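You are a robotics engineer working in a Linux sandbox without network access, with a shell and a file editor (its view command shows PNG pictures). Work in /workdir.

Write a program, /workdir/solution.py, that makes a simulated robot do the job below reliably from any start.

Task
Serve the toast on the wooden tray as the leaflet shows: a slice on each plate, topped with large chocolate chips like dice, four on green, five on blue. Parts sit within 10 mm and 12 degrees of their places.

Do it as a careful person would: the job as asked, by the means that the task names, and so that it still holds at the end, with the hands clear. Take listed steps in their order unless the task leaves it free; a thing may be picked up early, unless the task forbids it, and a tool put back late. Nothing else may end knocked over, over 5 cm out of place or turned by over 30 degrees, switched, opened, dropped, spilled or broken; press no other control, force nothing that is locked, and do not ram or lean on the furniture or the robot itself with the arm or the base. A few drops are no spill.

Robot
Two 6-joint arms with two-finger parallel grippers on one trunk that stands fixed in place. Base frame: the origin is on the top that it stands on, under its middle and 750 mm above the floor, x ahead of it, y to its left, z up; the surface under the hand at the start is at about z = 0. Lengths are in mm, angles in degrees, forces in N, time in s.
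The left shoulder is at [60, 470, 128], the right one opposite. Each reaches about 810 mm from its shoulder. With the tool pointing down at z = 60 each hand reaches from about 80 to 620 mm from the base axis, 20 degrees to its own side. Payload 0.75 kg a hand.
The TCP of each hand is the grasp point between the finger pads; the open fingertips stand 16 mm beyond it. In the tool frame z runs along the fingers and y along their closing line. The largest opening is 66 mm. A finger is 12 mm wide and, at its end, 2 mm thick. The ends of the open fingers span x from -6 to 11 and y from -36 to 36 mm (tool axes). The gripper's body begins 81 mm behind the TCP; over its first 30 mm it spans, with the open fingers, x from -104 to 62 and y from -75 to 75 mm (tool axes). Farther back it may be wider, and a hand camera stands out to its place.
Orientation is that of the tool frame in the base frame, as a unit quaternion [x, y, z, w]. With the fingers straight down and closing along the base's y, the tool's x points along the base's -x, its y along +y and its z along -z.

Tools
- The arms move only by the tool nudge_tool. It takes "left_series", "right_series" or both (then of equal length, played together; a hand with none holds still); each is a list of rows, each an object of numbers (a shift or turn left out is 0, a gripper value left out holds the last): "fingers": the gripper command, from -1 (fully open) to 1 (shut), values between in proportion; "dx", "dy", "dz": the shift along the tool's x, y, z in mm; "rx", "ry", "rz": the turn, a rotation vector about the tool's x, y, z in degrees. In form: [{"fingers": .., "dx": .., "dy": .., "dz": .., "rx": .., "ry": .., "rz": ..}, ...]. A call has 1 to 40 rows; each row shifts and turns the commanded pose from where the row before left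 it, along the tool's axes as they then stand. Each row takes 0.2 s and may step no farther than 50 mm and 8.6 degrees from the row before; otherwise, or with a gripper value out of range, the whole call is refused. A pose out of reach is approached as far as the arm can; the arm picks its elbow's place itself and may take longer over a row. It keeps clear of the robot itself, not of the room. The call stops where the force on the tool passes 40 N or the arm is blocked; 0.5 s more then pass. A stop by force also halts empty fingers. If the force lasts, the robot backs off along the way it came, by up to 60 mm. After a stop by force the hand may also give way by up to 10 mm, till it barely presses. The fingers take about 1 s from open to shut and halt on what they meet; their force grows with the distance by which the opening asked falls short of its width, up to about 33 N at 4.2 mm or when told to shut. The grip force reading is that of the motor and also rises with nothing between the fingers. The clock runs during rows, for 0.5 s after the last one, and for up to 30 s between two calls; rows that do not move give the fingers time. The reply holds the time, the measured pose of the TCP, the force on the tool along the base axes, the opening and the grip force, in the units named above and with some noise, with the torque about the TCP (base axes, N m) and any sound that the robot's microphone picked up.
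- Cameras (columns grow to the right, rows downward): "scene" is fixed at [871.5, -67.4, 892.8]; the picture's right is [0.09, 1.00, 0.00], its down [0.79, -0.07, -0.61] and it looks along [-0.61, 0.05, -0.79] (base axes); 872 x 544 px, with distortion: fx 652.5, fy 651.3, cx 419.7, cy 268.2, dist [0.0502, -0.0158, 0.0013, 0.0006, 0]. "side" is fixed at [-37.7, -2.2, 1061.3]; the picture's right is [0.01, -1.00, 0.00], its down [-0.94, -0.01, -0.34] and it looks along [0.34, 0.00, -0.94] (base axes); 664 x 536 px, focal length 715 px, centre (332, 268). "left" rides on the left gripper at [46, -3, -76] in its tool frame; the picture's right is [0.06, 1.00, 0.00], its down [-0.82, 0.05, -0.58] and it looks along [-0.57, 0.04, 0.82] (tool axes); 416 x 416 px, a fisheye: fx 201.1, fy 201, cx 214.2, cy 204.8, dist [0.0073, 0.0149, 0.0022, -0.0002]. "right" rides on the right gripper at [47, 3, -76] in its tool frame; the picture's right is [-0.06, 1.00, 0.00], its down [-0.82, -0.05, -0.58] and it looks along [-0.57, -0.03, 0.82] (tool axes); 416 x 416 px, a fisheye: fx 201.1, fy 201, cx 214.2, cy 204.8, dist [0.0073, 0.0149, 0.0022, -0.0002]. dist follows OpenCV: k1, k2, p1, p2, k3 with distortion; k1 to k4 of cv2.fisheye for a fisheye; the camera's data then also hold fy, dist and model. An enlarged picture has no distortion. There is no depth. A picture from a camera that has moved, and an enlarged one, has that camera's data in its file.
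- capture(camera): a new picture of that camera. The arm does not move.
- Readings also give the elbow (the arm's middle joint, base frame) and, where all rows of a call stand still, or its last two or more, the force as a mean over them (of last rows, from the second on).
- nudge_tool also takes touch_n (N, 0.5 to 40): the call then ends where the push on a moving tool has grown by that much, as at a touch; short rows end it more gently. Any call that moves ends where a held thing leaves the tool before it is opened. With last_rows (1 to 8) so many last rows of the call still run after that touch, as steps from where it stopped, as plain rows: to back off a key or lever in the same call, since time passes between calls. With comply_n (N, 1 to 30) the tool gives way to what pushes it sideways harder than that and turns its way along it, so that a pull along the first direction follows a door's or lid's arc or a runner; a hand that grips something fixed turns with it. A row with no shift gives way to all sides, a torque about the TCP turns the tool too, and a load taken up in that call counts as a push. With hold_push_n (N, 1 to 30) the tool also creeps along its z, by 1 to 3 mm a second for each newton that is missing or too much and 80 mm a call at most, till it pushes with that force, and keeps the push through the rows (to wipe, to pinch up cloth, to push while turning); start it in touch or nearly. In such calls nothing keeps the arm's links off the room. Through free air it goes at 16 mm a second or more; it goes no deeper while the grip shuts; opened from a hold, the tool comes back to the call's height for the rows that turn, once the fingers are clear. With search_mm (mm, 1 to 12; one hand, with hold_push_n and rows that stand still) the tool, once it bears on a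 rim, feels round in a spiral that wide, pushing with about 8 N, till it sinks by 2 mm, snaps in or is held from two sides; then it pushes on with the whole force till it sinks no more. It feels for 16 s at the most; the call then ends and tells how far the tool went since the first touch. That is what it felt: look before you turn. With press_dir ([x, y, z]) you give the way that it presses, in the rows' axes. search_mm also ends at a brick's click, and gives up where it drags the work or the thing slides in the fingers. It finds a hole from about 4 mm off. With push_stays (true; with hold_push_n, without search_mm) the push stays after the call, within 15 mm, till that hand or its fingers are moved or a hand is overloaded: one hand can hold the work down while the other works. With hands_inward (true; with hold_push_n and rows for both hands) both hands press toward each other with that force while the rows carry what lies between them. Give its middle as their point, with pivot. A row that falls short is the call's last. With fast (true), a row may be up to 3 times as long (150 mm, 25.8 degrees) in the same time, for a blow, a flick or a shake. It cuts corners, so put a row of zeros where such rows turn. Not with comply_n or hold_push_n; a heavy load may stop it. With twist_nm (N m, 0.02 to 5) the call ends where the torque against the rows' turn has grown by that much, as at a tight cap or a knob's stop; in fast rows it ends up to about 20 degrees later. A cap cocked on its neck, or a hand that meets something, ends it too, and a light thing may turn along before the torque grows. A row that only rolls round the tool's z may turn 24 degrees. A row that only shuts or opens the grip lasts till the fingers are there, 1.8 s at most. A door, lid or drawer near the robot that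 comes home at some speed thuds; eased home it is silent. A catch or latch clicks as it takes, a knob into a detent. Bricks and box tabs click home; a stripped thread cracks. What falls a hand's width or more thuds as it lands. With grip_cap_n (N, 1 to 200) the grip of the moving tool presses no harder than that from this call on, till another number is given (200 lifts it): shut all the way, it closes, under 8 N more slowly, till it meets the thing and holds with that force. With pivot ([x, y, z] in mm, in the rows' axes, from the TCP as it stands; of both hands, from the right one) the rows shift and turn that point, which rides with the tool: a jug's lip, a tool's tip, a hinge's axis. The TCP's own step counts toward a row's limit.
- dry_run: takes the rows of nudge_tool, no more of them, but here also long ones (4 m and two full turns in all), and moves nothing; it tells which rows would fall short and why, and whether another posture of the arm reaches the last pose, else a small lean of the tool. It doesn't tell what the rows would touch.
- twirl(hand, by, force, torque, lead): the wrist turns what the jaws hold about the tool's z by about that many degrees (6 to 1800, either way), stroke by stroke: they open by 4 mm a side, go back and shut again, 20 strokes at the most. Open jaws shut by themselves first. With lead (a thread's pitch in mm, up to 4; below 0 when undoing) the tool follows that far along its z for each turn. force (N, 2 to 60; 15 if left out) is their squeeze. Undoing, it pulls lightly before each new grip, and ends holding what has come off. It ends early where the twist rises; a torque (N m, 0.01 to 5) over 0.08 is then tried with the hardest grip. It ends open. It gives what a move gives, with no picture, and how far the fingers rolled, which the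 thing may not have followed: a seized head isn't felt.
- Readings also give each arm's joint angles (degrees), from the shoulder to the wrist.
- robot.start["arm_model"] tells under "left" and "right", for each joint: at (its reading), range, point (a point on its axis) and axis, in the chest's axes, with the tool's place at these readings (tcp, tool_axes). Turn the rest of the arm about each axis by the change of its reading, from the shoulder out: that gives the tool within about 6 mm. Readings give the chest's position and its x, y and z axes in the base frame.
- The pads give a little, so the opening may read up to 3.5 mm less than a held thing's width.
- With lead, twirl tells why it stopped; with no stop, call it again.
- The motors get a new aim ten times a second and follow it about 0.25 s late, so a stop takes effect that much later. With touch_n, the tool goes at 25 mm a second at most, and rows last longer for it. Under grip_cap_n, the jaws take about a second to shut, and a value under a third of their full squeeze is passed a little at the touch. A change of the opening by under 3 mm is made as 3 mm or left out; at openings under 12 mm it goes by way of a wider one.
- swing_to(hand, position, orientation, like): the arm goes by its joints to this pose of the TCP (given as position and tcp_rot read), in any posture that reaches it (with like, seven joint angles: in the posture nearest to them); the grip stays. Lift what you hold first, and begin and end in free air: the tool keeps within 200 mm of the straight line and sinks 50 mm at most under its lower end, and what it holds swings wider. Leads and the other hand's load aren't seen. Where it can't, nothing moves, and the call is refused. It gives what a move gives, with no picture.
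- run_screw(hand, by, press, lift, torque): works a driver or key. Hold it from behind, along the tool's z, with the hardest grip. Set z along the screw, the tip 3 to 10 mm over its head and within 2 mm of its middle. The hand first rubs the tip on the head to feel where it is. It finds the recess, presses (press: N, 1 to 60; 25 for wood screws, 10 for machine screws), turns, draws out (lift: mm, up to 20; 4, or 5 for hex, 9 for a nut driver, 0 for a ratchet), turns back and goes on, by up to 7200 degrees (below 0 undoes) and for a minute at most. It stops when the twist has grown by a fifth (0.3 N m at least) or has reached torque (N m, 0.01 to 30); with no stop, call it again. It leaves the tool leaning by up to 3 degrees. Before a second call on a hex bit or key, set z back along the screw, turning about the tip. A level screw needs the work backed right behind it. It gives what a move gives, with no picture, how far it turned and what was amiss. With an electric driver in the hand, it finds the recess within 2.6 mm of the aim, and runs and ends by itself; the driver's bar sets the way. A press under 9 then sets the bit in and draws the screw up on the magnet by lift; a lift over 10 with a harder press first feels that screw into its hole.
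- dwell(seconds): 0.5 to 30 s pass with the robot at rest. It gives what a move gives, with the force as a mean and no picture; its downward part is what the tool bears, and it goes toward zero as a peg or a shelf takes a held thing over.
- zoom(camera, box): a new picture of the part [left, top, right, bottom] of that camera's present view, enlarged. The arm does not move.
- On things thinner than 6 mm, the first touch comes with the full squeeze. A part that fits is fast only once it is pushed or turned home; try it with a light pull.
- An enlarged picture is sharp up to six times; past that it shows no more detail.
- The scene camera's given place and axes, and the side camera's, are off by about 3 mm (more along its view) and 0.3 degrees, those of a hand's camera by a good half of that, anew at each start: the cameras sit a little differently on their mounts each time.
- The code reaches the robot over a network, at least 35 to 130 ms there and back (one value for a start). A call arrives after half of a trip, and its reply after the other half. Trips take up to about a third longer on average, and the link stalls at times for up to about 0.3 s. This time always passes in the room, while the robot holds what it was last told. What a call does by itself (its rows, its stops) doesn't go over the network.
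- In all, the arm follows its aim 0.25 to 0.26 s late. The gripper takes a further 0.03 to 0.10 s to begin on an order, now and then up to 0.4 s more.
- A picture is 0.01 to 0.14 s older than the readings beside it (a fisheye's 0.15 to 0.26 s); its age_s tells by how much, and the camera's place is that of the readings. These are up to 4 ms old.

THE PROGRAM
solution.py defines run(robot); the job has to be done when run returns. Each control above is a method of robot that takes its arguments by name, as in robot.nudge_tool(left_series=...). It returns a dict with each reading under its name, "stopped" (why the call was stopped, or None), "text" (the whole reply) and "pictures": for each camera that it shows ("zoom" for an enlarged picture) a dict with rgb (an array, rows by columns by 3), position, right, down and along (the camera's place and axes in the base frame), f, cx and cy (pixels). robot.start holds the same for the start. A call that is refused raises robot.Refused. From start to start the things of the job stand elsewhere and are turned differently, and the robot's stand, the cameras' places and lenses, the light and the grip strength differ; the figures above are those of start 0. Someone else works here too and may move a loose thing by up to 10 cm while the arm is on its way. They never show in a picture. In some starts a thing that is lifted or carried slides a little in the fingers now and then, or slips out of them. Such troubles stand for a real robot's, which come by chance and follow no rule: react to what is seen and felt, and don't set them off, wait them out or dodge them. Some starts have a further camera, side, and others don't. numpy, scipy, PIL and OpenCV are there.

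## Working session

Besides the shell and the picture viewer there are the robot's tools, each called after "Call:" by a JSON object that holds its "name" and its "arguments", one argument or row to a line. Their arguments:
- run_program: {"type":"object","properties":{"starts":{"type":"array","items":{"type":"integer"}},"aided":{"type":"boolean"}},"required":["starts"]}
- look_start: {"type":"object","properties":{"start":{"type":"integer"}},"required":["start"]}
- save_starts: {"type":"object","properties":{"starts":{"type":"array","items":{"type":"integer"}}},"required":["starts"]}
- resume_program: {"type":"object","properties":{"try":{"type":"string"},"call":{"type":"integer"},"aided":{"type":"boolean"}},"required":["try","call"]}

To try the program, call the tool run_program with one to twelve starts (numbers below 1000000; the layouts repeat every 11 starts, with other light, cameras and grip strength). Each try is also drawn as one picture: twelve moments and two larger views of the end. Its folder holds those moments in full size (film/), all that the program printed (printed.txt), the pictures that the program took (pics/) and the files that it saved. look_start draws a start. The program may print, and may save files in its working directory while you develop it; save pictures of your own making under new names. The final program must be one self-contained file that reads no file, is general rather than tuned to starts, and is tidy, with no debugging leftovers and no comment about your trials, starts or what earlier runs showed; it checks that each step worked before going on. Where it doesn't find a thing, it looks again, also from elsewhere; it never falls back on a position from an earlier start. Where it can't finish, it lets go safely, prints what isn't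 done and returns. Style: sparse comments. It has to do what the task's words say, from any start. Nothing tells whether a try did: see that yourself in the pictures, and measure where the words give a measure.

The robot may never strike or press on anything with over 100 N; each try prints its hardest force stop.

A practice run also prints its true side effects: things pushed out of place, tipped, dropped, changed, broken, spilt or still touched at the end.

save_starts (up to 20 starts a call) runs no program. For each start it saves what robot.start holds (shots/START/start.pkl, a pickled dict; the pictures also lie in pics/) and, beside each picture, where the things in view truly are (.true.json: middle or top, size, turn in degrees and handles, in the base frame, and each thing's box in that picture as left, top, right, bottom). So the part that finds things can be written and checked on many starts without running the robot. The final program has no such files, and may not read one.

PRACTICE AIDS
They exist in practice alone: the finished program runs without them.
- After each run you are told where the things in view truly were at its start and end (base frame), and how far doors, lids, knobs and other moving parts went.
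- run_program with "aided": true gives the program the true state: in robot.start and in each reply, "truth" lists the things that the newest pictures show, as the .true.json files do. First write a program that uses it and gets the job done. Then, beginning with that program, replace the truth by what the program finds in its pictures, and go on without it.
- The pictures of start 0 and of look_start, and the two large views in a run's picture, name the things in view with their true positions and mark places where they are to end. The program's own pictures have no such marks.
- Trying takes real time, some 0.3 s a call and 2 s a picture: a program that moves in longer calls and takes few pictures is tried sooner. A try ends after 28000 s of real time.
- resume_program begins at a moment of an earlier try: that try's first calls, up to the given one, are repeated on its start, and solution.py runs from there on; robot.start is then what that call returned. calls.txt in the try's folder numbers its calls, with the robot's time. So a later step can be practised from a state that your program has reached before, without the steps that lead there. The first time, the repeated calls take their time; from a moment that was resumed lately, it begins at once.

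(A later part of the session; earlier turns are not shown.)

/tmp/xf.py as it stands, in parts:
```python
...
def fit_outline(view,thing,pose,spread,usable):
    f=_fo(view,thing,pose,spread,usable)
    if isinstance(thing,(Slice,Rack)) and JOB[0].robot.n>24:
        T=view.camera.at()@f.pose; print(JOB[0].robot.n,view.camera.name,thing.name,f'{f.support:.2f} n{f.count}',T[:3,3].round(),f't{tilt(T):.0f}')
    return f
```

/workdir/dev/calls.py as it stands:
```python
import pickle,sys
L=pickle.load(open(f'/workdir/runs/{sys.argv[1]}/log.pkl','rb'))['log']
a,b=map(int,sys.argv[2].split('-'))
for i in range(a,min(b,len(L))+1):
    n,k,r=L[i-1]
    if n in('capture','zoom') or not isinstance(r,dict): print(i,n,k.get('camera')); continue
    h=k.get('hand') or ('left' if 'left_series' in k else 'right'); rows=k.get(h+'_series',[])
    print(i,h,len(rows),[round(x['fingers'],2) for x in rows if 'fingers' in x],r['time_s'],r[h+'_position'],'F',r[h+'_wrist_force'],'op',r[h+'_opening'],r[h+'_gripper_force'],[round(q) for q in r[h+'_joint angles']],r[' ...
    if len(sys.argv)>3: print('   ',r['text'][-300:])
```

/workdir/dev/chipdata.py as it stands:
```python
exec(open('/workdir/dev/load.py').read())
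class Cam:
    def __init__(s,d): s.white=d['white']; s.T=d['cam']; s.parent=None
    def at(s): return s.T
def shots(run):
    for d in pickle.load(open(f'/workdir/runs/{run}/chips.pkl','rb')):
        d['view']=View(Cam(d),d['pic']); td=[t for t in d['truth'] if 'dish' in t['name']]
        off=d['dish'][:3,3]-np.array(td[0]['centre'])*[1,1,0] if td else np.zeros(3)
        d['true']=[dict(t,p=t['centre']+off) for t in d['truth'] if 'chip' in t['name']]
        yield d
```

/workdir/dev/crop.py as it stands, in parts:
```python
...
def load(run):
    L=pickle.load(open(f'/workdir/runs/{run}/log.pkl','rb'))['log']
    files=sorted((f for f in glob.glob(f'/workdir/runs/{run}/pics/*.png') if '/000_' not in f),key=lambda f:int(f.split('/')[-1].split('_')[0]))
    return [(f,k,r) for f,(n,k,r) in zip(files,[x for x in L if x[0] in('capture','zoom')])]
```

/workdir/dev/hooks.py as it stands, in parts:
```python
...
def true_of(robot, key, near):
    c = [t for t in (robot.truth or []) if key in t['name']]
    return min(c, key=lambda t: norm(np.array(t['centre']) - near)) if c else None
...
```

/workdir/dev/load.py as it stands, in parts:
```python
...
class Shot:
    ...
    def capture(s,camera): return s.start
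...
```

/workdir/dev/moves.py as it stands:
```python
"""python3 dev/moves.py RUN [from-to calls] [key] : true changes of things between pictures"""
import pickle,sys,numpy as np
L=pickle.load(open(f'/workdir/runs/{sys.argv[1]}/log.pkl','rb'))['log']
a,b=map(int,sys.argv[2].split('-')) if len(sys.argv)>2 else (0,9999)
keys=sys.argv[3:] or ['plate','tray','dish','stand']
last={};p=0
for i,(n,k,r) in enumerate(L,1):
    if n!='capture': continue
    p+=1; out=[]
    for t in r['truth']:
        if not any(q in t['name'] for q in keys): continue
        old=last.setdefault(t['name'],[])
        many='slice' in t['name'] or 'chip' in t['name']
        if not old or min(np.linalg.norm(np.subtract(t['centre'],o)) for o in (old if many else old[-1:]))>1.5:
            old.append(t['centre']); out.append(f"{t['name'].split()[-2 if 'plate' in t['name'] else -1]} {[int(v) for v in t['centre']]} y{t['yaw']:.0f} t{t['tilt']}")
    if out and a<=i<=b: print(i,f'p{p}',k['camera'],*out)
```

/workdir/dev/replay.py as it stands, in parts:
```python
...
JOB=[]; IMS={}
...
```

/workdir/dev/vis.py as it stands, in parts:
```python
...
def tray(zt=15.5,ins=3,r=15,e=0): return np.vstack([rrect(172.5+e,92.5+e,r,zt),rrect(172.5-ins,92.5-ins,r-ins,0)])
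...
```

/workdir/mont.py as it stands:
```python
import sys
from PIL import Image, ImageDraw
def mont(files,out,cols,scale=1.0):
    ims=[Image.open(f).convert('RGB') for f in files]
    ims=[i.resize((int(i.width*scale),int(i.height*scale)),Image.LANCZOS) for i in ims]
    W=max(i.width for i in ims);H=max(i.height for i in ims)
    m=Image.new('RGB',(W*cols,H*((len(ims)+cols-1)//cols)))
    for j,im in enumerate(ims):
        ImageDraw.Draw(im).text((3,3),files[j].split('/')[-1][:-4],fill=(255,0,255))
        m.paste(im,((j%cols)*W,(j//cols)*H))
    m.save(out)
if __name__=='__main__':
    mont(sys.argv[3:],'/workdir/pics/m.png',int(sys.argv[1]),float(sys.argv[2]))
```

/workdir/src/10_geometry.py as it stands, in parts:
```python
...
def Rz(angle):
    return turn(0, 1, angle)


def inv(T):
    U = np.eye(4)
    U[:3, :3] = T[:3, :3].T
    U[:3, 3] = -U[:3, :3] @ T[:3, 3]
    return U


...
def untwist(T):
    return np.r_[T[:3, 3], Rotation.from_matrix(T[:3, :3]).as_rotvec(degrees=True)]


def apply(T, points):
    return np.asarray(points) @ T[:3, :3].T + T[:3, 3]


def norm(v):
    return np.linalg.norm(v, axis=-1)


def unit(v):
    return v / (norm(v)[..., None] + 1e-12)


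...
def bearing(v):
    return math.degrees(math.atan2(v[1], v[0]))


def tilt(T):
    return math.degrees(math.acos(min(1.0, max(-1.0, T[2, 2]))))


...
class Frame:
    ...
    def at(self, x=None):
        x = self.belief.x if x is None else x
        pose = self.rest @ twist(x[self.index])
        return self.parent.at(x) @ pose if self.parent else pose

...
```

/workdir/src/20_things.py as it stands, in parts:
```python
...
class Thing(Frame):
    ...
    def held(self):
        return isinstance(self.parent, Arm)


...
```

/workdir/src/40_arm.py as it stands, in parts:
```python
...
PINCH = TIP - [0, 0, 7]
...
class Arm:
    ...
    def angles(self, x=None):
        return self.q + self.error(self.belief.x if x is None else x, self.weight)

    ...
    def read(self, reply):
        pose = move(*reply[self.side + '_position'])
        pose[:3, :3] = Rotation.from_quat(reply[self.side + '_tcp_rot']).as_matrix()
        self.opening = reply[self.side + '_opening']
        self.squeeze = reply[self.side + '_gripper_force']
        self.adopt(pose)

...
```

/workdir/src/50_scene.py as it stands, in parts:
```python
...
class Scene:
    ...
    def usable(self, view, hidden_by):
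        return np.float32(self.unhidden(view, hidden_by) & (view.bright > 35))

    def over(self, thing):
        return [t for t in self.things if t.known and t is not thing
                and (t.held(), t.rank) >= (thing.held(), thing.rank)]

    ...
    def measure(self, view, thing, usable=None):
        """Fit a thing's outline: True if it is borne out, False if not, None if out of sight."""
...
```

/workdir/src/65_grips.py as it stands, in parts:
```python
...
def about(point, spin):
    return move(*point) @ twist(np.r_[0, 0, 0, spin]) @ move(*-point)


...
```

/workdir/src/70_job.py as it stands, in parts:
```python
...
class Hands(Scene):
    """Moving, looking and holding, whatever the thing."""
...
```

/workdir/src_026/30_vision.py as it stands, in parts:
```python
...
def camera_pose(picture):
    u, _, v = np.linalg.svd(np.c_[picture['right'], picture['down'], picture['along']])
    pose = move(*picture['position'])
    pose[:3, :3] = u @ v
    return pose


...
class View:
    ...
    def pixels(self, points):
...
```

```bash
cd /workdir && cat dev/xplate.py; cat > /tmp/xp.py <<'E'
_see=Hands.see
def see(s,cam,*needed):
    v=_see(s,cam,*needed)
    if needed and isinstance(needed[0],Plate):
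        plate=needed[0]; arm=cam.parent; t=true_of(s.robot,plate.name.split()[0],np.zeros(3)); tr=true_of(s.robot,'tray',np.zeros(3))
        if plate.held():
            droop = tilt(plate.at()) * unit(np.cross(plate.at()[:3, 2], [0, 0, 1]))
            level = about(apply(arm.at(), PINCH), droop) @ plate.at()
            H=Rz(-bearing(arm.at()[:,2]))
            slip = apply(H,(level - arm.at() @ inv(arm.grip))[:3, 3])
            off=s.tray.at()[:3,3]-np.array(tr['centre'])*[1,1,0] if tr else 0
            into=inv(cam.at())@plate.at()
            fit=fit_outline(v,plate,into,np.diag([4.,4,4,1,1,1]),s.usable(v,s.over(plate)))
            print(sys.argv[1],f'p{s.robot.n}',plate.name[:5],'slip',slip[:2],'tilt %.0f'%tilt(plate.at()),t and t['tilt'],'err',t and apply(H,apply(plate.at(),(0,0,9.5))-t['centre']-off),'sup %.2f n%d'%(fit.support,fit.count))
        elif plate.parent is s.tray and plate.name[0]=='b': raise SystemExit()
    return v
Hands.see=see
E
ls -d runs/029_start* runs/028_start* | xargs -n1 basename | xargs -P2 -I{} sh -c 'timeout 200 python3 dev/replay.py {} 9999 /tmp/xp.py 2>&1 | grep slip > /tmp/xp_{}.txt'; cat /tmp/xp_02*.txt
```

```text
_l=Scene.look
def look(s,cam):
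    r=_l(s,cam)
    for n,p in s.plates.items():
        if p.held() and cam.parent:
            arm=p.parent; t=true_of(s.robot,n,np.zeros(3)); tr=true_of(s.robot,'tray',np.zeros(3))
            if not t or not tr: continue
            off=np.r_[s.tray.at()[:2,3]-tr['centre'][:2],0]
            F=move(*apply(arm.at(),TIP))@Rz(bearing(arm.at()[:,2])); E=inv(F)@p.at()
            print(s.robot.n,n,'camside',round((inv(F)@arm.at())[1,0]),'est',apply(E,[0,0,9.5]),np.degrees(E[:2,2]),'true',apply(inv(F),t['centre']+off),t['tilt'],t['foot_top_z'],arm.opening)
            s.H=(n,arm)
    if getattr(s,'F',None) is not None:
        n=s.H[0]; t=true_of(s.robot,n,np.zeros(3)); tr=true_of(s.robot,'tray',np.zeros(3)); off=np.r_[s.tray.at()[:2,3]-tr['centre'][:2],0]
        print('     landed',apply(inv(s.F),t['centre']+off),'goal',apply(inv(s.F)@s.plate_place(n),[0,0,9.5]),'F',s.FF); s.F=None
    return r
Scene.look=look
_f=Arm.fingers
def fingers(a,o,*k):
    if isinstance(a.load,Plate): JOB[0].F=move(*apply(a.at(),TIP))@Rz(bearing(a.at()[:,2])); JOB[0].FF=a.robot.last[a.side+'_wrist_force']
    _f(a,o,*k)
Arm.fingers=fingers
028_start12 p13 green slip [3.8 0.6] tilt 17 17 err [ 3.  -2.7  1.3] sup 0.78 n97
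028_start12 p16 green slip [ 5.5 -1.5] tilt 17 19 err [ 2.6 -0.8 -1.2] sup 0.86 n96
028_start12 p20 blue  slip [ 3.2 -1.9] tilt 22 20 err [ 3.9 -0.8  1.6] sup 0.74 n94
028_start12 p23 blue  slip [ 2.5 -3.9] tilt 21 20 err [ 2.  -3.1  2.9] sup 0.90 n86
028_start13 p13 green slip [ 3.8 -1.9] tilt 15 16 err [ 2.2 -1.2  1.3] sup 0.96 n104
028_start13 p16 green slip [ 6.6 -2.5] tilt 15 16 err [-1.2  0.8  7.8] sup 1.00 n103
028_start13 p22 blue  slip [2.9 1.6] tilt 19 19 err [-0.9  1.3  2. ] sup 0.83 n102
028_start13 p25 blue  slip [2.  6.9] tilt 20 20 err [1.3 4.7 1.1] sup 0.75 n101
028_start16 p13 green slip [ 2.1 -2.1] tilt 18 17 err [ 1.1 -0.2  2.8] sup 0.78 n99
028_start16 p16 green slip [ 6.8 -4.7] tilt 17 18 err [ 4.6 -1.3 -0.9] sup 1.04 n90
028_start16 p22 blue  slip [3.4 1.2] tilt 17 17 err [ 5.4 -0.2  0.5] sup 0.81 n102
028_start16 p25 blue  slip [4.9 3. ] tilt 19 20 err [ 1.4  1.7 -2. ] sup 0.91 n100
028_start4 p13 green slip [3.4 1.6] tilt 21 20 err [ 6.  -2.1  2.3] sup 0.77 n95
028_start4 p16 green slip [-0.4  0.3] tilt 24 22 err [ 1.4 -0.7  5.9] sup 0.66 n98
028_start4 p20 blue  slip [4.6 2.3] tilt 21 20 err [ 0.9  0.9 -0.7] sup 0.80 n98
028_start4 p23 blue  slip [7.  4.4] tilt 20 20 err [ 1.5 -0.2 -0.8] sup 1.08 n74
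029_start12 p13 green slip [3.7 1.8] tilt 18 17 err [ 3.7 -1.4  1.6] sup 0.77 n96
029_start12 p16 green slip [ 8.  -2.4] tilt 18 19 err [ 7.1 -2.9 -1.9] sup 0.97 n91
029_start12 p22 blue  slip [ 2.9 -1.9] tilt 22 20 err [ 3.3 -1.8  2.8] sup 0.70 n93
029_start12 p25 blue  slip [ 2.4 -4.5] tilt 22 21 err [ 1.8 -2.3  3.1] sup 1.01 n73
029_start20 p13 green slip [3.5 1.2] tilt 12 12 err [ 4.7 -0.9  1.2] sup 0.89 n102
029_start20 p16 green slip [6.6 2.2] tilt 13 14 err [ 5.2  1.9 -1.5] sup 0.98 n101
029_start20 p20 blue  slip [4.6 0.6] tilt 18 18 err [1.2 0.  0.9] sup 0.80 n99
029_start20 p23 blue  slip [6.1 1.8] tilt 18 20 err [ 3.9  1.4 -1.9] sup 0.91 n93
029_start21 p27 green slip [10.   4.4] tilt 17 18 err [ 2.7  0.4 -1.1] sup 0.66 n97
029_start21 p31 blue  slip [0.7 0.8] tilt 10 10 err [ 0.7 -0.7  1.7] sup 0.98 n110
029_start21 p34 blue  slip [ 1.6 -0.2] tilt 10 11 err [-7.2 11.9 -5.8] sup 0.99 n110
029_start22 p13 green slip [3.  1.7] tilt 20 19 err [2.6 3.7 3.3] sup 0.77 n95
029_start22 p16 green slip [ 6.  -0.8] tilt 20 20 err [ 2.9  0.7 -0. ] sup 0.97 n71
029_start22 p20 blue  slip [3.5 2.2] tilt 14 14 err [1.6 0.8 1.2] sup 0.96 n103
029_start22 p23 blue  slip [8.5 3.1] tilt 13 15 err [ 9.   2.6 -6.2] sup 0.94 n103
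029_start23 p13 green slip [3.  1.7] tilt 21 20 err [ 3.2 -1.   1.5] sup 0.75 n93
029_start23 p16 green slip [5.3 1.6] tilt 21 21 err [3.1 0.2 0.1] sup 0.93 n76
029_start23 p20 blue  slip [ 2.8 -0.2] tilt 22 20 err [ 3.4 -0.3  1.5] sup 0.78 n92
029_start23 p23 blue  slip [ 2.8 -3. ] tilt 22 21 err [ 3.  -3.6  1.7] sup 0.87 n84
029_start24 p13 green slip [ 4.2 -2.2] tilt 16 16 err [ 1.4  1.6 -0.1] sup 0.86 n103
029_start24 p16 green slip [ 9.5 -3. ] tilt 15 17 err [ 4.9  0.1 -0.1] sup 0.98 n102
029_start24 p22 blue  slip [3.6 2.7] tilt 19 19 err [ 0.7 -0.2  1. ] sup 0.82 n101
029_start24 p25 blue  slip [4.1 6.2] tilt 20 20 err [-0.2  1.2 -0.3] sup 0.80 n100
029_start25 p13 green slip [2.4 1.6] tilt 18 18 err [ 1.8 -1.3  2.6] sup 0.76 n96
029_start25 p16 green slip [ 5.5 -3.2] tilt 19 19 err [ 3.8 -2.4 -0.5] sup 0.89 n99
029_start25 p20 blue  slip [ 3.8 -0.5] tilt 21 20 err [ 2.3 -1.6  1.9] sup 0.78 n95
029_start25 p23 blue  slip [3.2 5.8] tilt 21 21 err [ 2.5  4.  -1.9] sup 0.73 n98
029_start26 p13 green slip [3.7 2.2] tilt 19 19 err [ 5.3 -1.2  2.7] sup 0.78 n93
029_start26 p16 green slip [ 6.1 -1. ] tilt 20 20 err [ 4.1 -2.4 -0.1] sup 0.95 n96
029_start26 p20 blue  slip [3.6 0.3] tilt 20 19 err [ 0.7 -2.1  0. ] sup 0.81 n98
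029_start26 p23 blue  slip [5.9 2.7] tilt 17 17 err [ 2.6 -0.2  1.1] sup 0.85 n97
029_start27 p13 green slip [3.1 0.1] tilt 16 16 err [ 2.6 -1.6  2.2] sup 0.82 n99
029_start27 p16 green slip [7.  0.5] tilt 13 14 err [2.5 1.  3.3] sup 0.91 n101
029_start27 p22 blue  slip [5.9 1.8] tilt 18 18 err [ 2.9  1.8 -0.4] sup 0.91 n100
029_start27 p25 blue  slip [5.9 2.3] tilt 18 19 err [2.5 0.  0.1] sup 1.09 n74
029_start28 p13 green slip [ 3.3 -2.2] tilt 15 16 err [ 0.7 -0.5  2.1] sup 0.86 n102
029_start28 p16 green slip [ 4.5 -2.2] tilt 18 19 err [1.6 0.1 0.1] sup 0.95 n95
029_start28 p20 blue  slip [3.6 0.8] tilt 17 17 err [1.6 0.9 1.2] sup 0.79 n100
029_start28 p23 blue  slip [1.3 4.9] tilt 19 19 err [-0.4  3.7  1.4] sup 0.82 n99
029_start29 p13 green slip [ 1.9 -3.5] tilt 17 17 err [1.9 1.1 2.1] sup 0.80 n103
029_start29 p16 green slip [ 6.5 -4.6] tilt 19 19 err [ 4.7 -0.9  0.4] sup 0.84 n101
029_start29 p20 blue  slip [ 3.8 -0.9] tilt 20 19 err [0.9 0.5 1.3] sup 0.79 n96
029_start29 p23 blue  slip [3.4 6. ] tilt 22 20 err [-1.9  3.6  2.2] sup 0.78 n100
029_start30 p13 green slip [-0.3 -1.7] tilt 18 19 err [ 3.  -1.5  7.1] sup 0.80 n92
029_start30 p16 green slip [ 3.3 -1.8] tilt 22 22 err [ 4.9  0.8 -0.1] sup 0.81 n89
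029_start30 p20 blue  slip [2.2 0. ] tilt 17 17 err [ 2.7 -2.1  3. ] sup 0.79 n98
029_start30 p23 blue  slip [ 6.6 -2.1] tilt 18 18 err [ 3.9 -2.5  0.2] sup 0.79 n96
```

```bash
cd /workdir && cat runs/029_start21/printed.txt | cut -c1-200 | head -20; head -30 runs/029_start21/diag.txt | cut -c1-200; python3 dev/moves.py 029_start21 0-200
```

```text
green plate on the tray: the green plate is not where it was; looking again
green plate on the tray: the green plate is not where it was; looking again
slice on the green plate: the slice is not where it should be; looking again
STOPPED 223 stopped in row 6 (right hand): the held thing left the tool; the commanded pose is now the measured one
chip 1 on green: stopped in row 6 (right hand): the held thing left the tool; the commanded pose is now the measured one; looking again
STOPPED 256 stopped in row 4 (right hand): the held thing left the tool; the commanded pose is now the measured one
chip 1 on green: stopped in row 4 (right hand): the held thing left the tool; the commanded pose is now the measured one; looking again
chip 3 on green: the fingers missed the chip; looking again
chip 5 on blue: the chip cannot be reached; looking again
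chip 5 on blue: the chip cannot be reached; looking again
chip 5 on blue: the chip cannot be reached; looking again
chip 5 on blue: the chip cannot be reached; looking again
chip 5 on blue: the chip cannot be reached; looking again
chip 5 on blue: the chip cannot be reached; looking again
chip 5 on blue: the chip cannot be reached; looking again
Stopped: no success with: chip 5 on blue
Not done: chip 5 on blue
END plate 0.6 slice 5.0/4.7 y2 z23 chips 3.3/4.4 t1 | plate 5.2 slice 3.5/2.5 y-7 z23 chips 35.3/38.4 t0
calls 609 pics 139 time 1098.5
l op 6.7/32.9 -> 3.1/33.0 h170 l45 -> 3.1/32.7 h170 l45 [76 p28] green [2.3 1.1 0.5] T [1.9 0.4] z5-24 y85 t0
r op 3.1/33.1 -> 2.1/32.9 h-49 l45 [99 p34] right misses ['tray']
[110 p35] blue [ -1.8 -14.5   0.3] T [ -2.8 -13.9] z5-24 y-115 t0
[121 p37] blue [-3.9 -2.   1.6] T [-3.5 -1.9] z5-24 y-115 t0
l op 11.8/1.4 -> 11.8/1.2 h-179 l52 [168 p48] left misses ['slice']
[171 p49] left misses ['slice']
l op 11.5/1.4 -> 11.5/1.1 h-0 l45 [193 p53] slice [  9.5  -2.6   1.7   2.3  -0.7 -11. ] T [ 8.9 -2.9] z15-31 y-11 t2
[204 p55] slice [ 1.4 -2.2  2.4  1.   0.7 -7. ] T [ 1.3 -3.2] z17-30 y-7 t0
r op 13.4/3.7 -> 13.4/3.4 h-17 l0 r op 9.2/5.7 r op 14.1/7.0 -> 13.9/6.5 h-47 l0 [300 p70] chip m0.15 [0.5 1.4] T [0.2 1.4] z29-40 y81 t1
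r op 14.5/5.1 -> 13.2/5.8 h-57 l0 [322 p73] chip m0.10 [3.  1.8] T [2.  2.7] z30-41 y135 t1
r op 14.9/6.9 -> 14.9/6.6 h-141 l12 [378 p81] chip m0.04 [3.4 0.9] T [1.6 0.3] z28-40 y116 t1
r op 15.8/4.0 -> 15.8/4.4 h-75 l0 [402 p84] chip m0.10 [3.3 0.9] T [ 2.6 -0.3] z29-41 y-72 t1
r op 13.9/4.6 -> 13.9/4.7 h-136 l0 [427 p87] chip m0.08 [ 0.3 -0.6] T [-0.  -1.1] z29-41 y-25 t0
r op 15.1/6.7 -> 14.9/6.7 h154 l0 [448 p90] chip m0.13 [2.7 1.3] T [2.2 1.7] z29-40 y103 t0
r op 15.1/4.3 -> 14.7/6.4 h-73 l0 [469 p93] chip m0.17 [ 3.8 -2.2] T [ 3.5 -1.2] z29-41 y-167 t0
r op 15.5/4.2 -> 15.5/4.7 h-90 l0 [490 p96] chip m0.12 [-0.4  1.2] T [-1.8  0.5] z29-40 y-118 t0
1 p1 left tray [266, -14, 9] y21 t0 green [173, 266, 10] y-68 t0 blue [243, -429, 10] y-146 t0 stand [433, 266, 28] y-107 t0
7 p3 scene dish [501, -343, 16] y-119 t0
33 p13 left green [170, 265, 40] y-67 t22
47 p18 scene green [338, 17, 45] y-75 t17
59 p21 scene green [337, 16, 123] y-75 t18
64 p25 scene green [339, 16, 50] y-74 t18
76 p28 left green [340, 14, 15] y-74 t0
94 p31 right blue [243, -432, 53] y-145 t10
97 p32 scene blue [172, -41, 51] y87 t11
110 p35 right blue [188, -29, 15] y86 t0
121 p37 left blue [193, -40, 15] y86 t0
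193 p53 left blue [189, -38, 15] y88 t0
```

```bash
cd /workdir && python3 mont.py 4 1 $(for n in 13 18 19 34 46 47 48 49; do ls runs/029_start21/pics/*.png | grep -v /000_ | sort -t/ -k4 -n | sed -n ${n}p; done); python3 dev/calls.py 029_start21 88-110; python3 dev/moves.py 029_start21 120-200 slice
```

```text
88 right 2 [] 165.2 [217.1, -349.6, 16.8] F [0.5, 1.3, 1.7] op 18.5 0.0 [62, 11, 0, 134, -26, 72, -114] 
89 right 2 [1.0] 166.4 [217.7, -350.4, 16.6] F [-1.2, 1.4, 4.4] op 3.4 33.3 [62, 11, 0, 134, -26, 72, -114] 
90 right 1 [] 167.2 [217.7, -350.4, 16.6] F [-0.5, 1.5, 3.1] op 3.4 33.0 [62, 11, 0, 134, -26, 72, -114] 
91 right 1 [] 167.9 [217.7, -350.4, 16.6] F [0.1, 0.8, 5.1] op 3.1 33.4 [62, 11, 0, 134, -26, 72, -114] 
92 right 1 [] 168.7 [217.7, -350.4, 16.6] F [-1.3, 1.2, 3.6] op 3.1 33.1 [62, 11, 0, 134, -26, 72, -114] 
93 right 10 [] 171.3 [217.6, -351.5, 70.3] F [0.1, -0.2, -3.2] op 2.1 33.9 [62, 2, 0, 132, -25, 82, -119] 
94 capture right
95 right 40 [] 180.5 [258.5, -156.0, 74.4] F [-2.6, -2.5, -0.5] op 2.1 33.2 [45, 32, 0, 85, 24, 101, -60] 
96 right 23 [] 185.6 [237.7, -64.0, 75.0] F [3.3, 3.9, -0.8] op 2.1 32.9 [49, 28, 0, 91, 44, 78, -30] 
97 capture scene
98 capture side
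99 capture right
100 right 4 [] 189.1 [252.6, -55.5, 80.7] F [0.1, -0.4, -1.8] op 2.1 33.1 [47, 28, 0, 91, 46, 76, -33] 
101 right 2 [] 190.0 [252.9, -55.6, 80.5] F [-2.0, -1.5, 0.2] op 2.1 33.1 [47, 28, 0, 91, 46, 76, -33] 
102 right 2 [] 191.0 [253.0, -55.7, 79.7] F [-0.9, 0.5, 0.4] op 2.1 33.2 [47, 28, 0, 91, 46, 76, -33] 
103 right 6 [] 192.8 [253.7, -57.0, 41.1] F [-0.2, 0.1, 1.8] op 2.1 33.2 [47, 32, 0, 92, 46, 72, -36] 
104 right 2 [] 193.8 [253.7, -56.5, 35.9] F [0.9, 0.1, 4.3] op 2.3 33.0 [47, 32, 0, 93, 47, 71, -37] 
105 right 2 [] 194.8 [253.6, -56.6, 36.1] F [-1.7, -2.4, 1.4] op 2.3 33.5 [47, 32, 0, 93, 47, 71, -37] 
106 right 2 [0.52] 195.9 [253.6, -57.2, 35.8] F [-0.1, -1.3, -0.3] op 16.4 0.2 [47, 32, 0, 93, 47, 71, -37] 
107 right 2 [0.15] 197.0 [255.3, -58.3, 39.5] F [0.3, 0.5, -3.3] op 28.3 0.0 [47, 32, 0, 93, 46, 72, -37] 
108 right 8 [] 199.1 [280.6, -71.6, 68.7] F [0.3, 1.4, -3.0] op 28.3 0.0 [44, 30, 0, 89, 44, 77, -35] 
109 right 8 [] 201.3 [279.3, -72.5, 129.5] F [0.3, 0.7, -1.5] op 28.3 0.1 [44, 25, 0, 85, 43, 84, -29] 
110 capture right
137 p40 left slice [348, 26, 79] y26 t142
149 p43 left slice [339, 8, 23] y23 t179
181 p50 left slice [171, -47, 92] y-159 t45
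193 p53 left slice [182, -46, 23] y-170 t2
```

View /workdir/pics/m.png

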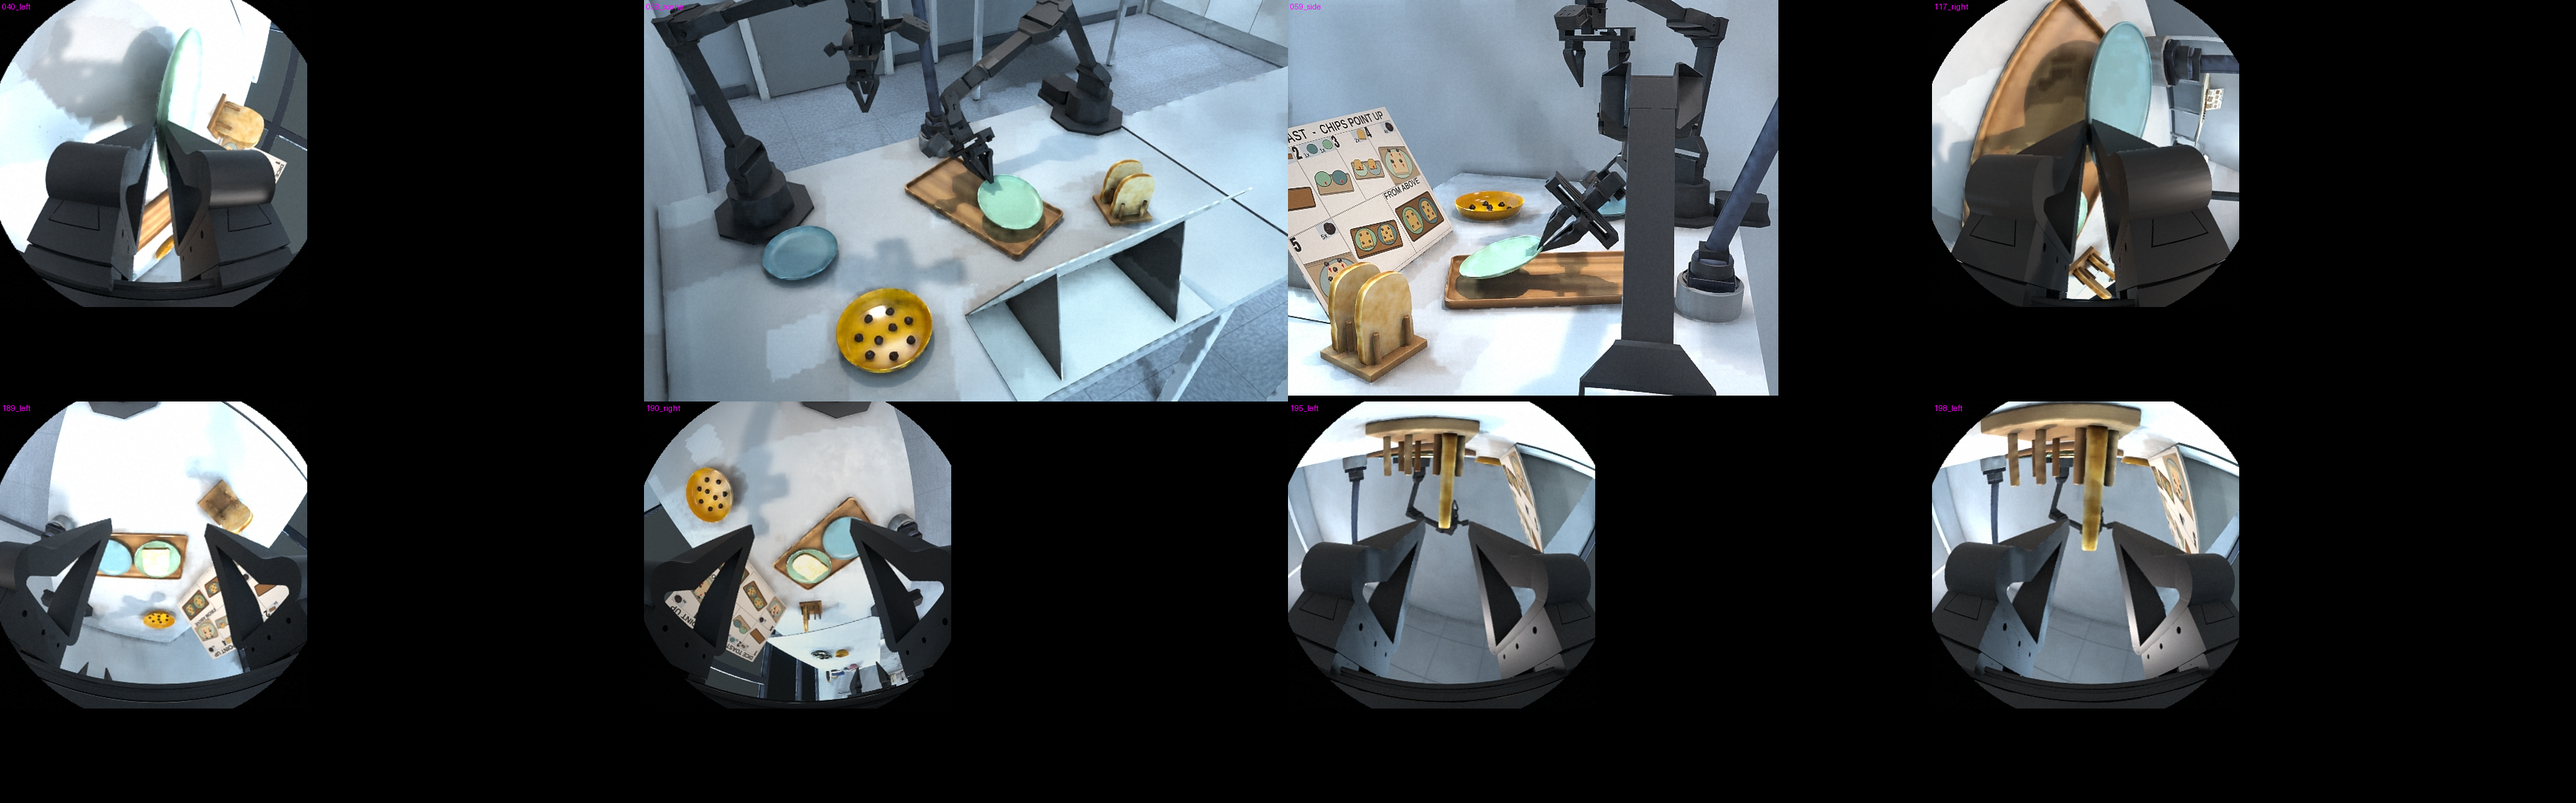

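```bash
cd /workdir && cat > /tmp/xm.py <<'E'
_f=fit_outline
def fit_outline(view,thing,pose,spread,usable):
    r=_f(view,thing,pose,spread,usable)
    if JOB[0].robot.n in WANT and r.count: print(JOB[0].robot.n,thing.name,'sup %.2f n%d'%(r.support,r.count),untwist(inv(pose)@r.pose),'sd',np.sqrt(np.diag(spread)))
    if JOB[0].robot.n>max(WANT): raise SystemExit()
    return r
E
timeout 300 python3 dev/replay.py 029_start21 13,29,30,31,34,35,42,43 /tmp/xm.py
```

```text
13 green plate sup 0.44 n104 [-1.6  2.   1.1 -2.3  0.2  0. ] sd [3.7 3.6 6.3 4.1 4.1 0.7]
13 rack sup 0.76 n37 [-0.2 -0.1 -0.1 -0.  -0.2  0.1] sd [2.7 4.3 3.4 0.9 0.8 0.9]
13 rack sup 0.54 n26 [ 1.8  5.4  2.   0.1 -0.   0.8] sd [5.7 6.6 3.4 0.9 0.8 2.7]
green plate on the tray: the green plate is not where it was; looking again
green plate on the tray: the green plate is not where it was; looking again
29 blue plate sup 1.04 n89 [-13.   -1.1  -1.   -0.7   0.8  -0.9] sd [5.2 5.8 4.2 1.3 1.1 1. ]
30 blue plate sup 1.06 n117 [-1.1 -0.9 -2.8 -0.4 -1.3 -0.1] sd [2.9 3.5 2.7 0.9 0.8 0.9]
31 blue plate sup 0.99 n110 [ 0.5 -2.8  3.1 -1.9  0.3  0. ] sd [3.6 3.6 6.3 4.1 4.1 0.7]
34 tray sup 0.16 n107 [ 1.2 -1.9 -1.5 -0.1 -0.6  0.5] sd [2.6 3.7 2.8 0.8 0.9 0.9]
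34 blue plate sup 0.99 n110 [ 0.3 -0.7 -0.4 -0.2  0.5  0. ] sd [4.5 4.7 4.5 3.1 3.1 0.7]
35 tray sup 1.03 n107 [  2.  -13.1  -7.5  -0.5   0.   -0. ] sd [4.2 4.3 4.  0.9 1.  0.9]
35 blue plate sup 1.08 n95 [ -0.9 -14.4   1.5  -1.   -1.1   0. ] sd [6.4 6.4 2.3 0.8 0.8 0.7]
35 green plate sup 1.00 n29 [ 2.1 -1.5  1.3 -0.2 -0.1  0. ] sd [2.2 2.1 2.3 0.8 0.8 0.7]
35 rack sup 0.85 n86 [-0.3  0.6  1.2 -0.3 -0.  -0.2] sd [2.3 2.1 2.4 0.7 0.8 0.7]
35 rack sup 0.84 n87 [ 1.6  9.2  2.  -0.5 -0.  -0.2] sd [5.5 5.4 2.4 0.7 0.8 2.6]
42 tray sup 0.98 n118 [-0.4 -0.1 -0.3  0.6  0.1 -0.2] sd [2.  2.2 2.1 0.7 0.7 0.7]
42 dish sup 0.94 n52 [-0.   0.   0.1 -0.2 -0.3  0. ] sd [2.1 2.3 2.  0.7 0.7 0.7]
42 blue plate sup 1.35 n23 [ 1.2 -1.  -1.6  0.9 -0.8 -0. ] sd [2.1 2.3 2.2 0.8 0.9 0.7]
42 green plate sup 1.21 n42 [ 0.4  0.1 -0.6  0.3 -0.  -0. ] sd [2.  2.3 2.1 0.7 0.7 0.7]
42 rack sup 0.81 n108 [ 1.6 -0.2 -0.9  0.8 -0.4  0.5] sd [2.1 2.1 2.1 0.7 0.7 0.7]
42 rack sup 0.64 n106 [ -0.2 -11.7  -0.1  -0.3  -0.8   6.3] sd [5.4 5.4 2.1 0.7 0.7 2.6]
42 slice sup 0.57 n40 [ 0.1  0.5  1.5 -0.2 -0.5  0.1] sd [2.1 2.3 2.2 0.9 1.2 1. ]
43 tray sup 1.09 n127 [ 0.6  2.2 -1.6  0.6  0.1  0. ] sd [3.9 4.5 4.2 1.  0.8 0.9]
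43 dish sup 0.96 n56 [ 1.3 -0.9  2.2  0.4  0.2  0. ] sd [2.3 2.1 2.4 0.7 0.7 0.7]
43 blue plate sup 1.09 n65 [-0.8 -0.6  1.2  0.6 -1.2 -0. ] sd [2.1 2.1 2.2 0.8 0.9 0.7]
43 green plate sup 0.93 n174 [-1.3 -0.2  1.4 -0.7  0.  -0. ] sd [2.  2.  2.1 0.7 0.7 0.7]
43 slice sup 0.46 n136 [ 5.   2.6  2.5  2.2 -0.3  1.8] sd [8.3 8.3 2.9 3.1 3.1 6. ]
slice on the green plate: the slice is not where it should be; looking again
calls 161 pics 44 time 311.3
```

View /workdir/pics/m.png

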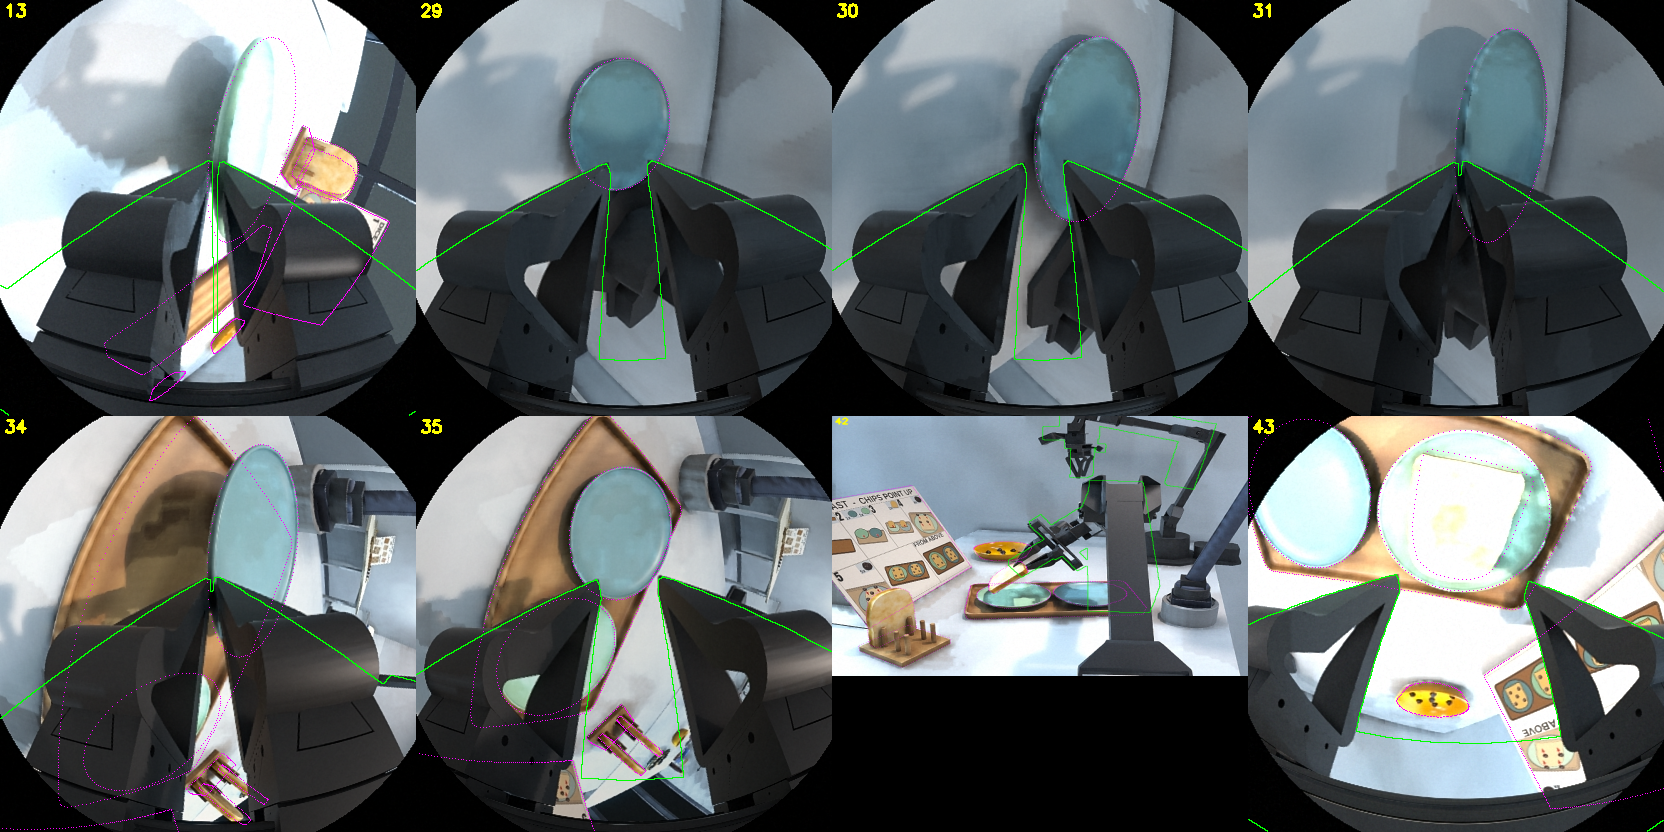

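```bash
cd /workdir
cat > /tmp/e.py <<'E'
import cv2,glob,numpy as np
out={}
for s in range(31):
    d=f'shots/{s}/pics' if s<20 else f'runs/029_start{s}/pics'
    for c in ('left','right','scene','side'):
        f=glob.glob(f'{d}/000_{c}.png')
        if not f: f=sorted(glob.glob(f'{d}/0*_{c}.png'))
        if not f: continue
        im=cv2.imread(f[0]).astype(float); h,w=im.shape[:2]
        m=im[:h//2].reshape(-1,3) if c in('left','right') else im[h//3:].reshape(-1,3)
        m=m[(m.min(1)>60)&(np.ptp(m,axis=1)<0.3*m.max(1))]
        out.setdefault(c,[]).append(f"{s}:{np.percentile(m.mean(1),75):.0f}")
for c in out: print(c,*out[c])
im=cv2.imread(sorted([f for f in glob.glob('runs/029_start21/pics/*.png') if '/000_' not in f])[42])[...,::-1]
print(im[90,135:185:3].T); print(im[90,255:300:3].T); print(im[20:60:3,220].T); print(im[135:175:3,215].T)
E
python3 /tmp/e.py
cat > /tmp/z.py <<'E'
exec(open('/workdir/dev/chipdata.py').read())
for r in ('030_start20','030_start23'):
  for d in shots(r):
    for z in d['zooms']:
        v=d['view']; c=camera_pose(z); u=v.pixels(apply(inv(camera_pose(d['pic']))@c,[[0,0,100.]]))[0].round().astype(int)
        print(z['rgb'].mean((0,1)), d['pic']['rgb'][u[1]-35:u[1]+35,u[0]-35:u[0]+35].mean((0,1)))
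E
python3 /tmp/z.py
```

```text
left 0:215 1:212 2:233 3:217 4:237 5:225 6:212 7:208 8:187 9:219 10:221 11:244 12:198 13:216 14:220 15:205 16:199 17:209 18:216 19:222 20:195 21:255 22:252 23:202 24:230 25:248 26:227 27:173 28:229 29:219 30:217
right 0:253 1:233 2:237 3:190 4:205 5:210 6:178 7:143 8:211 9:199 10:178 11:212 12:229 13:236 14:241 15:207 16:214 17:199 18:204 19:225 20:178 21:194 22:202 23:202 24:184 25:208 26:199 27:186 28:180 29:207 30:206
scene 0:227 1:211 2:184 3:216 4:189 5:221 6:218 7:226 8:217 9:167 10:183 11:230 12:213 13:234 14:210 15:172 16:196 17:221 18:217 19:185 20:171 21:213 22:233 23:200 24:219 25:228 26:235 27:199 28:170 29:215 30:248
side 0:199 1:214 2:209 3:192 4:215 5:156 6:211 7:195 8:196 9:197 10:190 11:225 12:206 13:250 14:235 15:194 16:183 17:235 18:228 19:234 20:176 21:224 22:189 23:214 24:181 25:219 26:205 27:186 28:188 29:229 30:195
[[249 253 254 255 252 252 255 255 255 255 255 255 253 254 255 253 255]
 [251 254 254 255 253 254 255 255 255 255 253 255 253 255 255 254 255]
 [252 254 254 255 251 254 254 255 253 255 255 255 253 253 255 254 255]]
[[254 254 255 254 254 160 152 150 166 166 162 158 164 184 179]
 [254 255 255 254 255 200 213 210 228 229 224 214 220 239 232]
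 [254 253 255 255 250 178 195 191 213 215 208 198 200 218 206]]
[[228 231 239 243 247 237 247 251 251 255 253 255 253 255]
 [255 255 253 255 255 252 255 255 255 255 254 255 254 255]
 [253 253 255 255 255 250 255 255 247 241 253 255 255 255]]
[[254 255 255 254 255 253 255 255 255 253 250 212 212 225]
 [254 255 255 254 255 254 255 255 255 252 255 251 255 255]
 [254 254 253 249 255 254 255 255 255 252 251 213 217 228]]
[109.6  82.3   5.5] [144.6 139.3 111.2]
[155.8 125.6  48.1] [172.1 130.   47.5]
```

```bash
cd /workdir && cat > solution.py <<'E'
import numpy as np
def run(robot):
    for c in ('left', 'right'):
        for k in range(2):
            p = robot.capture(camera=c)['pictures'][c]; im = p['rgb']
            print(c, 'full', im.mean().round(), np.percentile(im[40:160, 150:270], [10, 50, 90]))
        for box in ([150, 40, 270, 160], [90, 10, 330, 250], [200, 90, 230, 120]):
            z = robot.zoom(camera=c, box=box)['pictures']['zoom']
            print(box, z['rgb'].shape, round(z['f']), np.percentile(z['rgb'], [10, 50, 90]), np.percentile(im[box[1]:box[3], box[0]:box[2]], [10, 50, 90]))
E
```

```text
(no output)
```

Call:
{"name": "run_program", "arguments": {
  "starts": [21]
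}}

```text
start 21: the program ran to its end; ended at 1 s after 10 calls; force stops 0; side effects: none; picture: runs/031_start21/film.png
truly, at the start (base frame, mm): wooden tray middle [266.0, -14.0, 9.0], turned 21.0 degrees; green plate middle [173.0, 266.0, 10.0], turned -68.0 degrees; toast slice middle [408.0, 273.0, 67.0], turned -107.0 degrees; large chocolate chip middle [487.0, -388.0, 10.0], turned -119.0 degrees; large chocolate chip middle [527.0, -382.0, 10.0], turned -72.0 degrees; large chocolate chip middle [548.0, -347.0, 10.0], turned -25.0 degrees; large chocolate chip middle [534.0, -309.0, 10.0], turned 22.0 degrees; blue plate middle [243.0, -429.0, 10.0], turned -146.0 degrees; toast slice middle [458.0, 258.0, 67.0], turned -107.0 degrees; large chocolate chip middle [495.0, -296.0, 10.0], turned 69.0 degrees; large chocolate chip middle [461.0, -319.0, 10.0], turned 116.0 degrees; large chocolate chip middle [457.0, -360.0, 10.0], turned 163.0 degrees; large chocolate chip middle [507.0, -358.0, 10.0], turned -150.0 degrees; large chocolate chip middle [494.0, -327.0, 10.0], turned -103.0 degrees; leaflet middle [628.0, 9.0, 133.0], turned -91.0 degrees; wooden toast stand middle [433.0, 266.0, 28.0], turned -107.0 degrees
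truly, at the end (base frame, mm): wooden tray middle [266.0, -14.0, 9.0], turned 21.0 degrees; green plate middle [173.0, 266.0, 10.0], turned -68.0 degrees; toast slice middle [408.0, 273.0, 67.0], turned -107.0 degrees; large chocolate chip middle [487.0, -388.0, 10.0], turned -119.0 degrees; large chocolate chip middle [527.0, -382.0, 10.0], turned -72.0 degrees; large chocolate chip middle [548.0, -347.0, 10.0], turned -25.0 degrees; large chocolate chip middle [534.0, -309.0, 10.0], turned 22.0 degrees; blue plate middle [243.0, -429.0, 10.0], turned -146.0 degrees; toast slice middle [458.0, 258.0, 67.0], turned -107.0 degrees; large chocolate chip middle [495.0, -296.0, 10.0], turned 69.0 degrees; large chocolate chip middle [461.0, -319.0, 10.0], turned 116.0 degrees; large chocolate chip middle [457.0, -360.0, 10.0], turned 163.0 degrees; large chocolate chip middle [507.0, -358.0, 10.0], turned -150.0 degrees; large chocolate chip middle [494.0, -327.0, 10.0], turned -103.0 degrees; leaflet middle [628.0, 9.0, 133.0], turned -91.0 degrees; wooden toast stand middle [433.0, 266.0, 28.0], turned -107.0 degrees
left full 148.0 [152. 211. 255.]
left full 147.0 [150. 209. 255.]
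[150, 40, 270, 160] (416, 416, 3) 478 [128. 190. 252.] [150. 209. 255.]
[90, 10, 330, 250] (416, 416, 3) 202 [ 53. 209. 255.] [ 61. 214. 255.]
[200, 90, 230, 120] (416, 416, 3) 1552 [130. 180. 239.] [159. 216. 255.]
right full 100.0 [108. 151. 181.]
right full 93.0 [ 99. 139. 168.]
[150, 40, 270, 160] (416, 416, 3) 478 [ 85. 132. 172.] [ 99. 139. 168.]
[90, 10, 330, 250] (416, 416, 3) 202 [ 25. 101. 164.] [ 33. 135. 198.]
[200, 90, 230, 120] (416, 416, 3) 1552 [ 93. 128. 142.] [105. 143. 155.]
```

```bash
cd /workdir && cat > /tmp/xa.py <<'E'
import atexit
DATA=[]
_l=Scene.look
def look(s,cam):
    arm=cam.parent
    if not arm: return _l(s,cam)
    view=s.view(cam); before=arm.at()
    seen={t: s.measure(view, t) for t in s.things if t.known and t is not s.leaflet}
    fits=[]
    for t,v in seen.items():
        if t.held() or not isinstance(t,(Tray,Plate,Dish)): continue
        f=fit_outline(view,t,inv(cam.at())@t.at(),np.diag(np.square([3,3,3,1,1,1.])*(1 if v else 12)),s.usable(view,s.over(t)))
        tr=true_of(s.robot,t.name,t.at()[:3,3])
        if f.count>40 and f.support>0.8 and tr: fits.append((t.name,f.pose,f.information,tr,t.at()))
    DATA.append(dict(n=s.robot.n,side=arm.side,q=arm.q.copy(),tau=arm.weight.copy(),fits=fits,before=before,after=arm.at(),mount=inv(arm.at())@cam.at(),base=arm.base,way=arm.way.copy(),load=arm.load and arm.load.name,err=arm.angles()-arm.q))
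    return view,seen
Scene.look=look
atexit.register(lambda: pickle.dump(DATA,open(f'/tmp/arm_{sys.argv[1]}.pkl','wb')))
E
time (ls -d runs/029_start* | xargs -n1 basename | xargs -P2 -I{} sh -c 'timeout 280 python3 dev/replay.py {} 9999 /tmp/xa.py 2>&1 | tail -1')
python3 - <<'E'
import pickle,glob,numpy as np
for f in sorted(glob.glob('/tmp/arm_*.pkl')):
    D=pickle.load(open(f,'rb'))
    print(f[9:],len(D),[f"{d['n']}{d['side'][0]}:{np.linalg.norm((d['after']-d['before'])[:3,3]):.0f}" for d in D if d['n']>10 and np.linalg.norm((d['after']-d['before'])[:3,3])>4])
E
```

```text
calls 391 pics 68 time 751.5
calls 481 pics 86 time 882.9
calls 169 pics 48 time 303.1
calls 605 pics 135 time 1098.5
calls 528 pics 93 time 935.4
calls 496 pics 87 time 871.2
calls 380 pics 68 time 700.5
calls 402 pics 72 time 774.4
calls 654 pics 176 time 1227.7
calls 355 pics 66 time 677.6
calls 414 pics 72 time 734.3
calls 409 pics 77 time 786.1
029_start12.pkl 54 ['11l:5', '20r:6', '39r:6']
029_start20.pkl 64 ['16l:7', '18r:6', '30l:6', '32l:5', '44r:9']
029_start21.pkl 89 ['11l:7', '29r:6', '35r:13', '38l:5', '40l:5', '48l:5', '54r:5', '55r:4', '56r:5', '57r:4', '58r:6', '63r:4', '69r:4']
029_start22.pkl 26 ['24r:6']
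029_start23.pkl 69 ['11l:4', '18r:5', '37r:4', '49r:5']
029_start24.pkl 65 ['43r:5', '45r:5', '50r:6', '53r:7', '56r:7', '59r:6', '62r:4']
029_start25.pkl 54 ['11l:6', '16l:8', '18r:5', '24r:5']
029_start26.pkl 118 ['11l:5', '18r:7', '39r:4', '49r:4']
029_start27.pkl 58 ['18r:4', '20r:6', '45r:5']
029_start28.pkl 52 ['18r:6', '39r:5', '50r:4']
029_start29.pkl 56 ['18r:6', '23r:5', '29l:4', '45r:5']
029_start30.pkl 59 ['11l:5', '16l:4', '18r:4', '31l:5', '37l:5', '41r:4']
real	5m45.513s
user	10m58.336s
sys	0m5.134s
```

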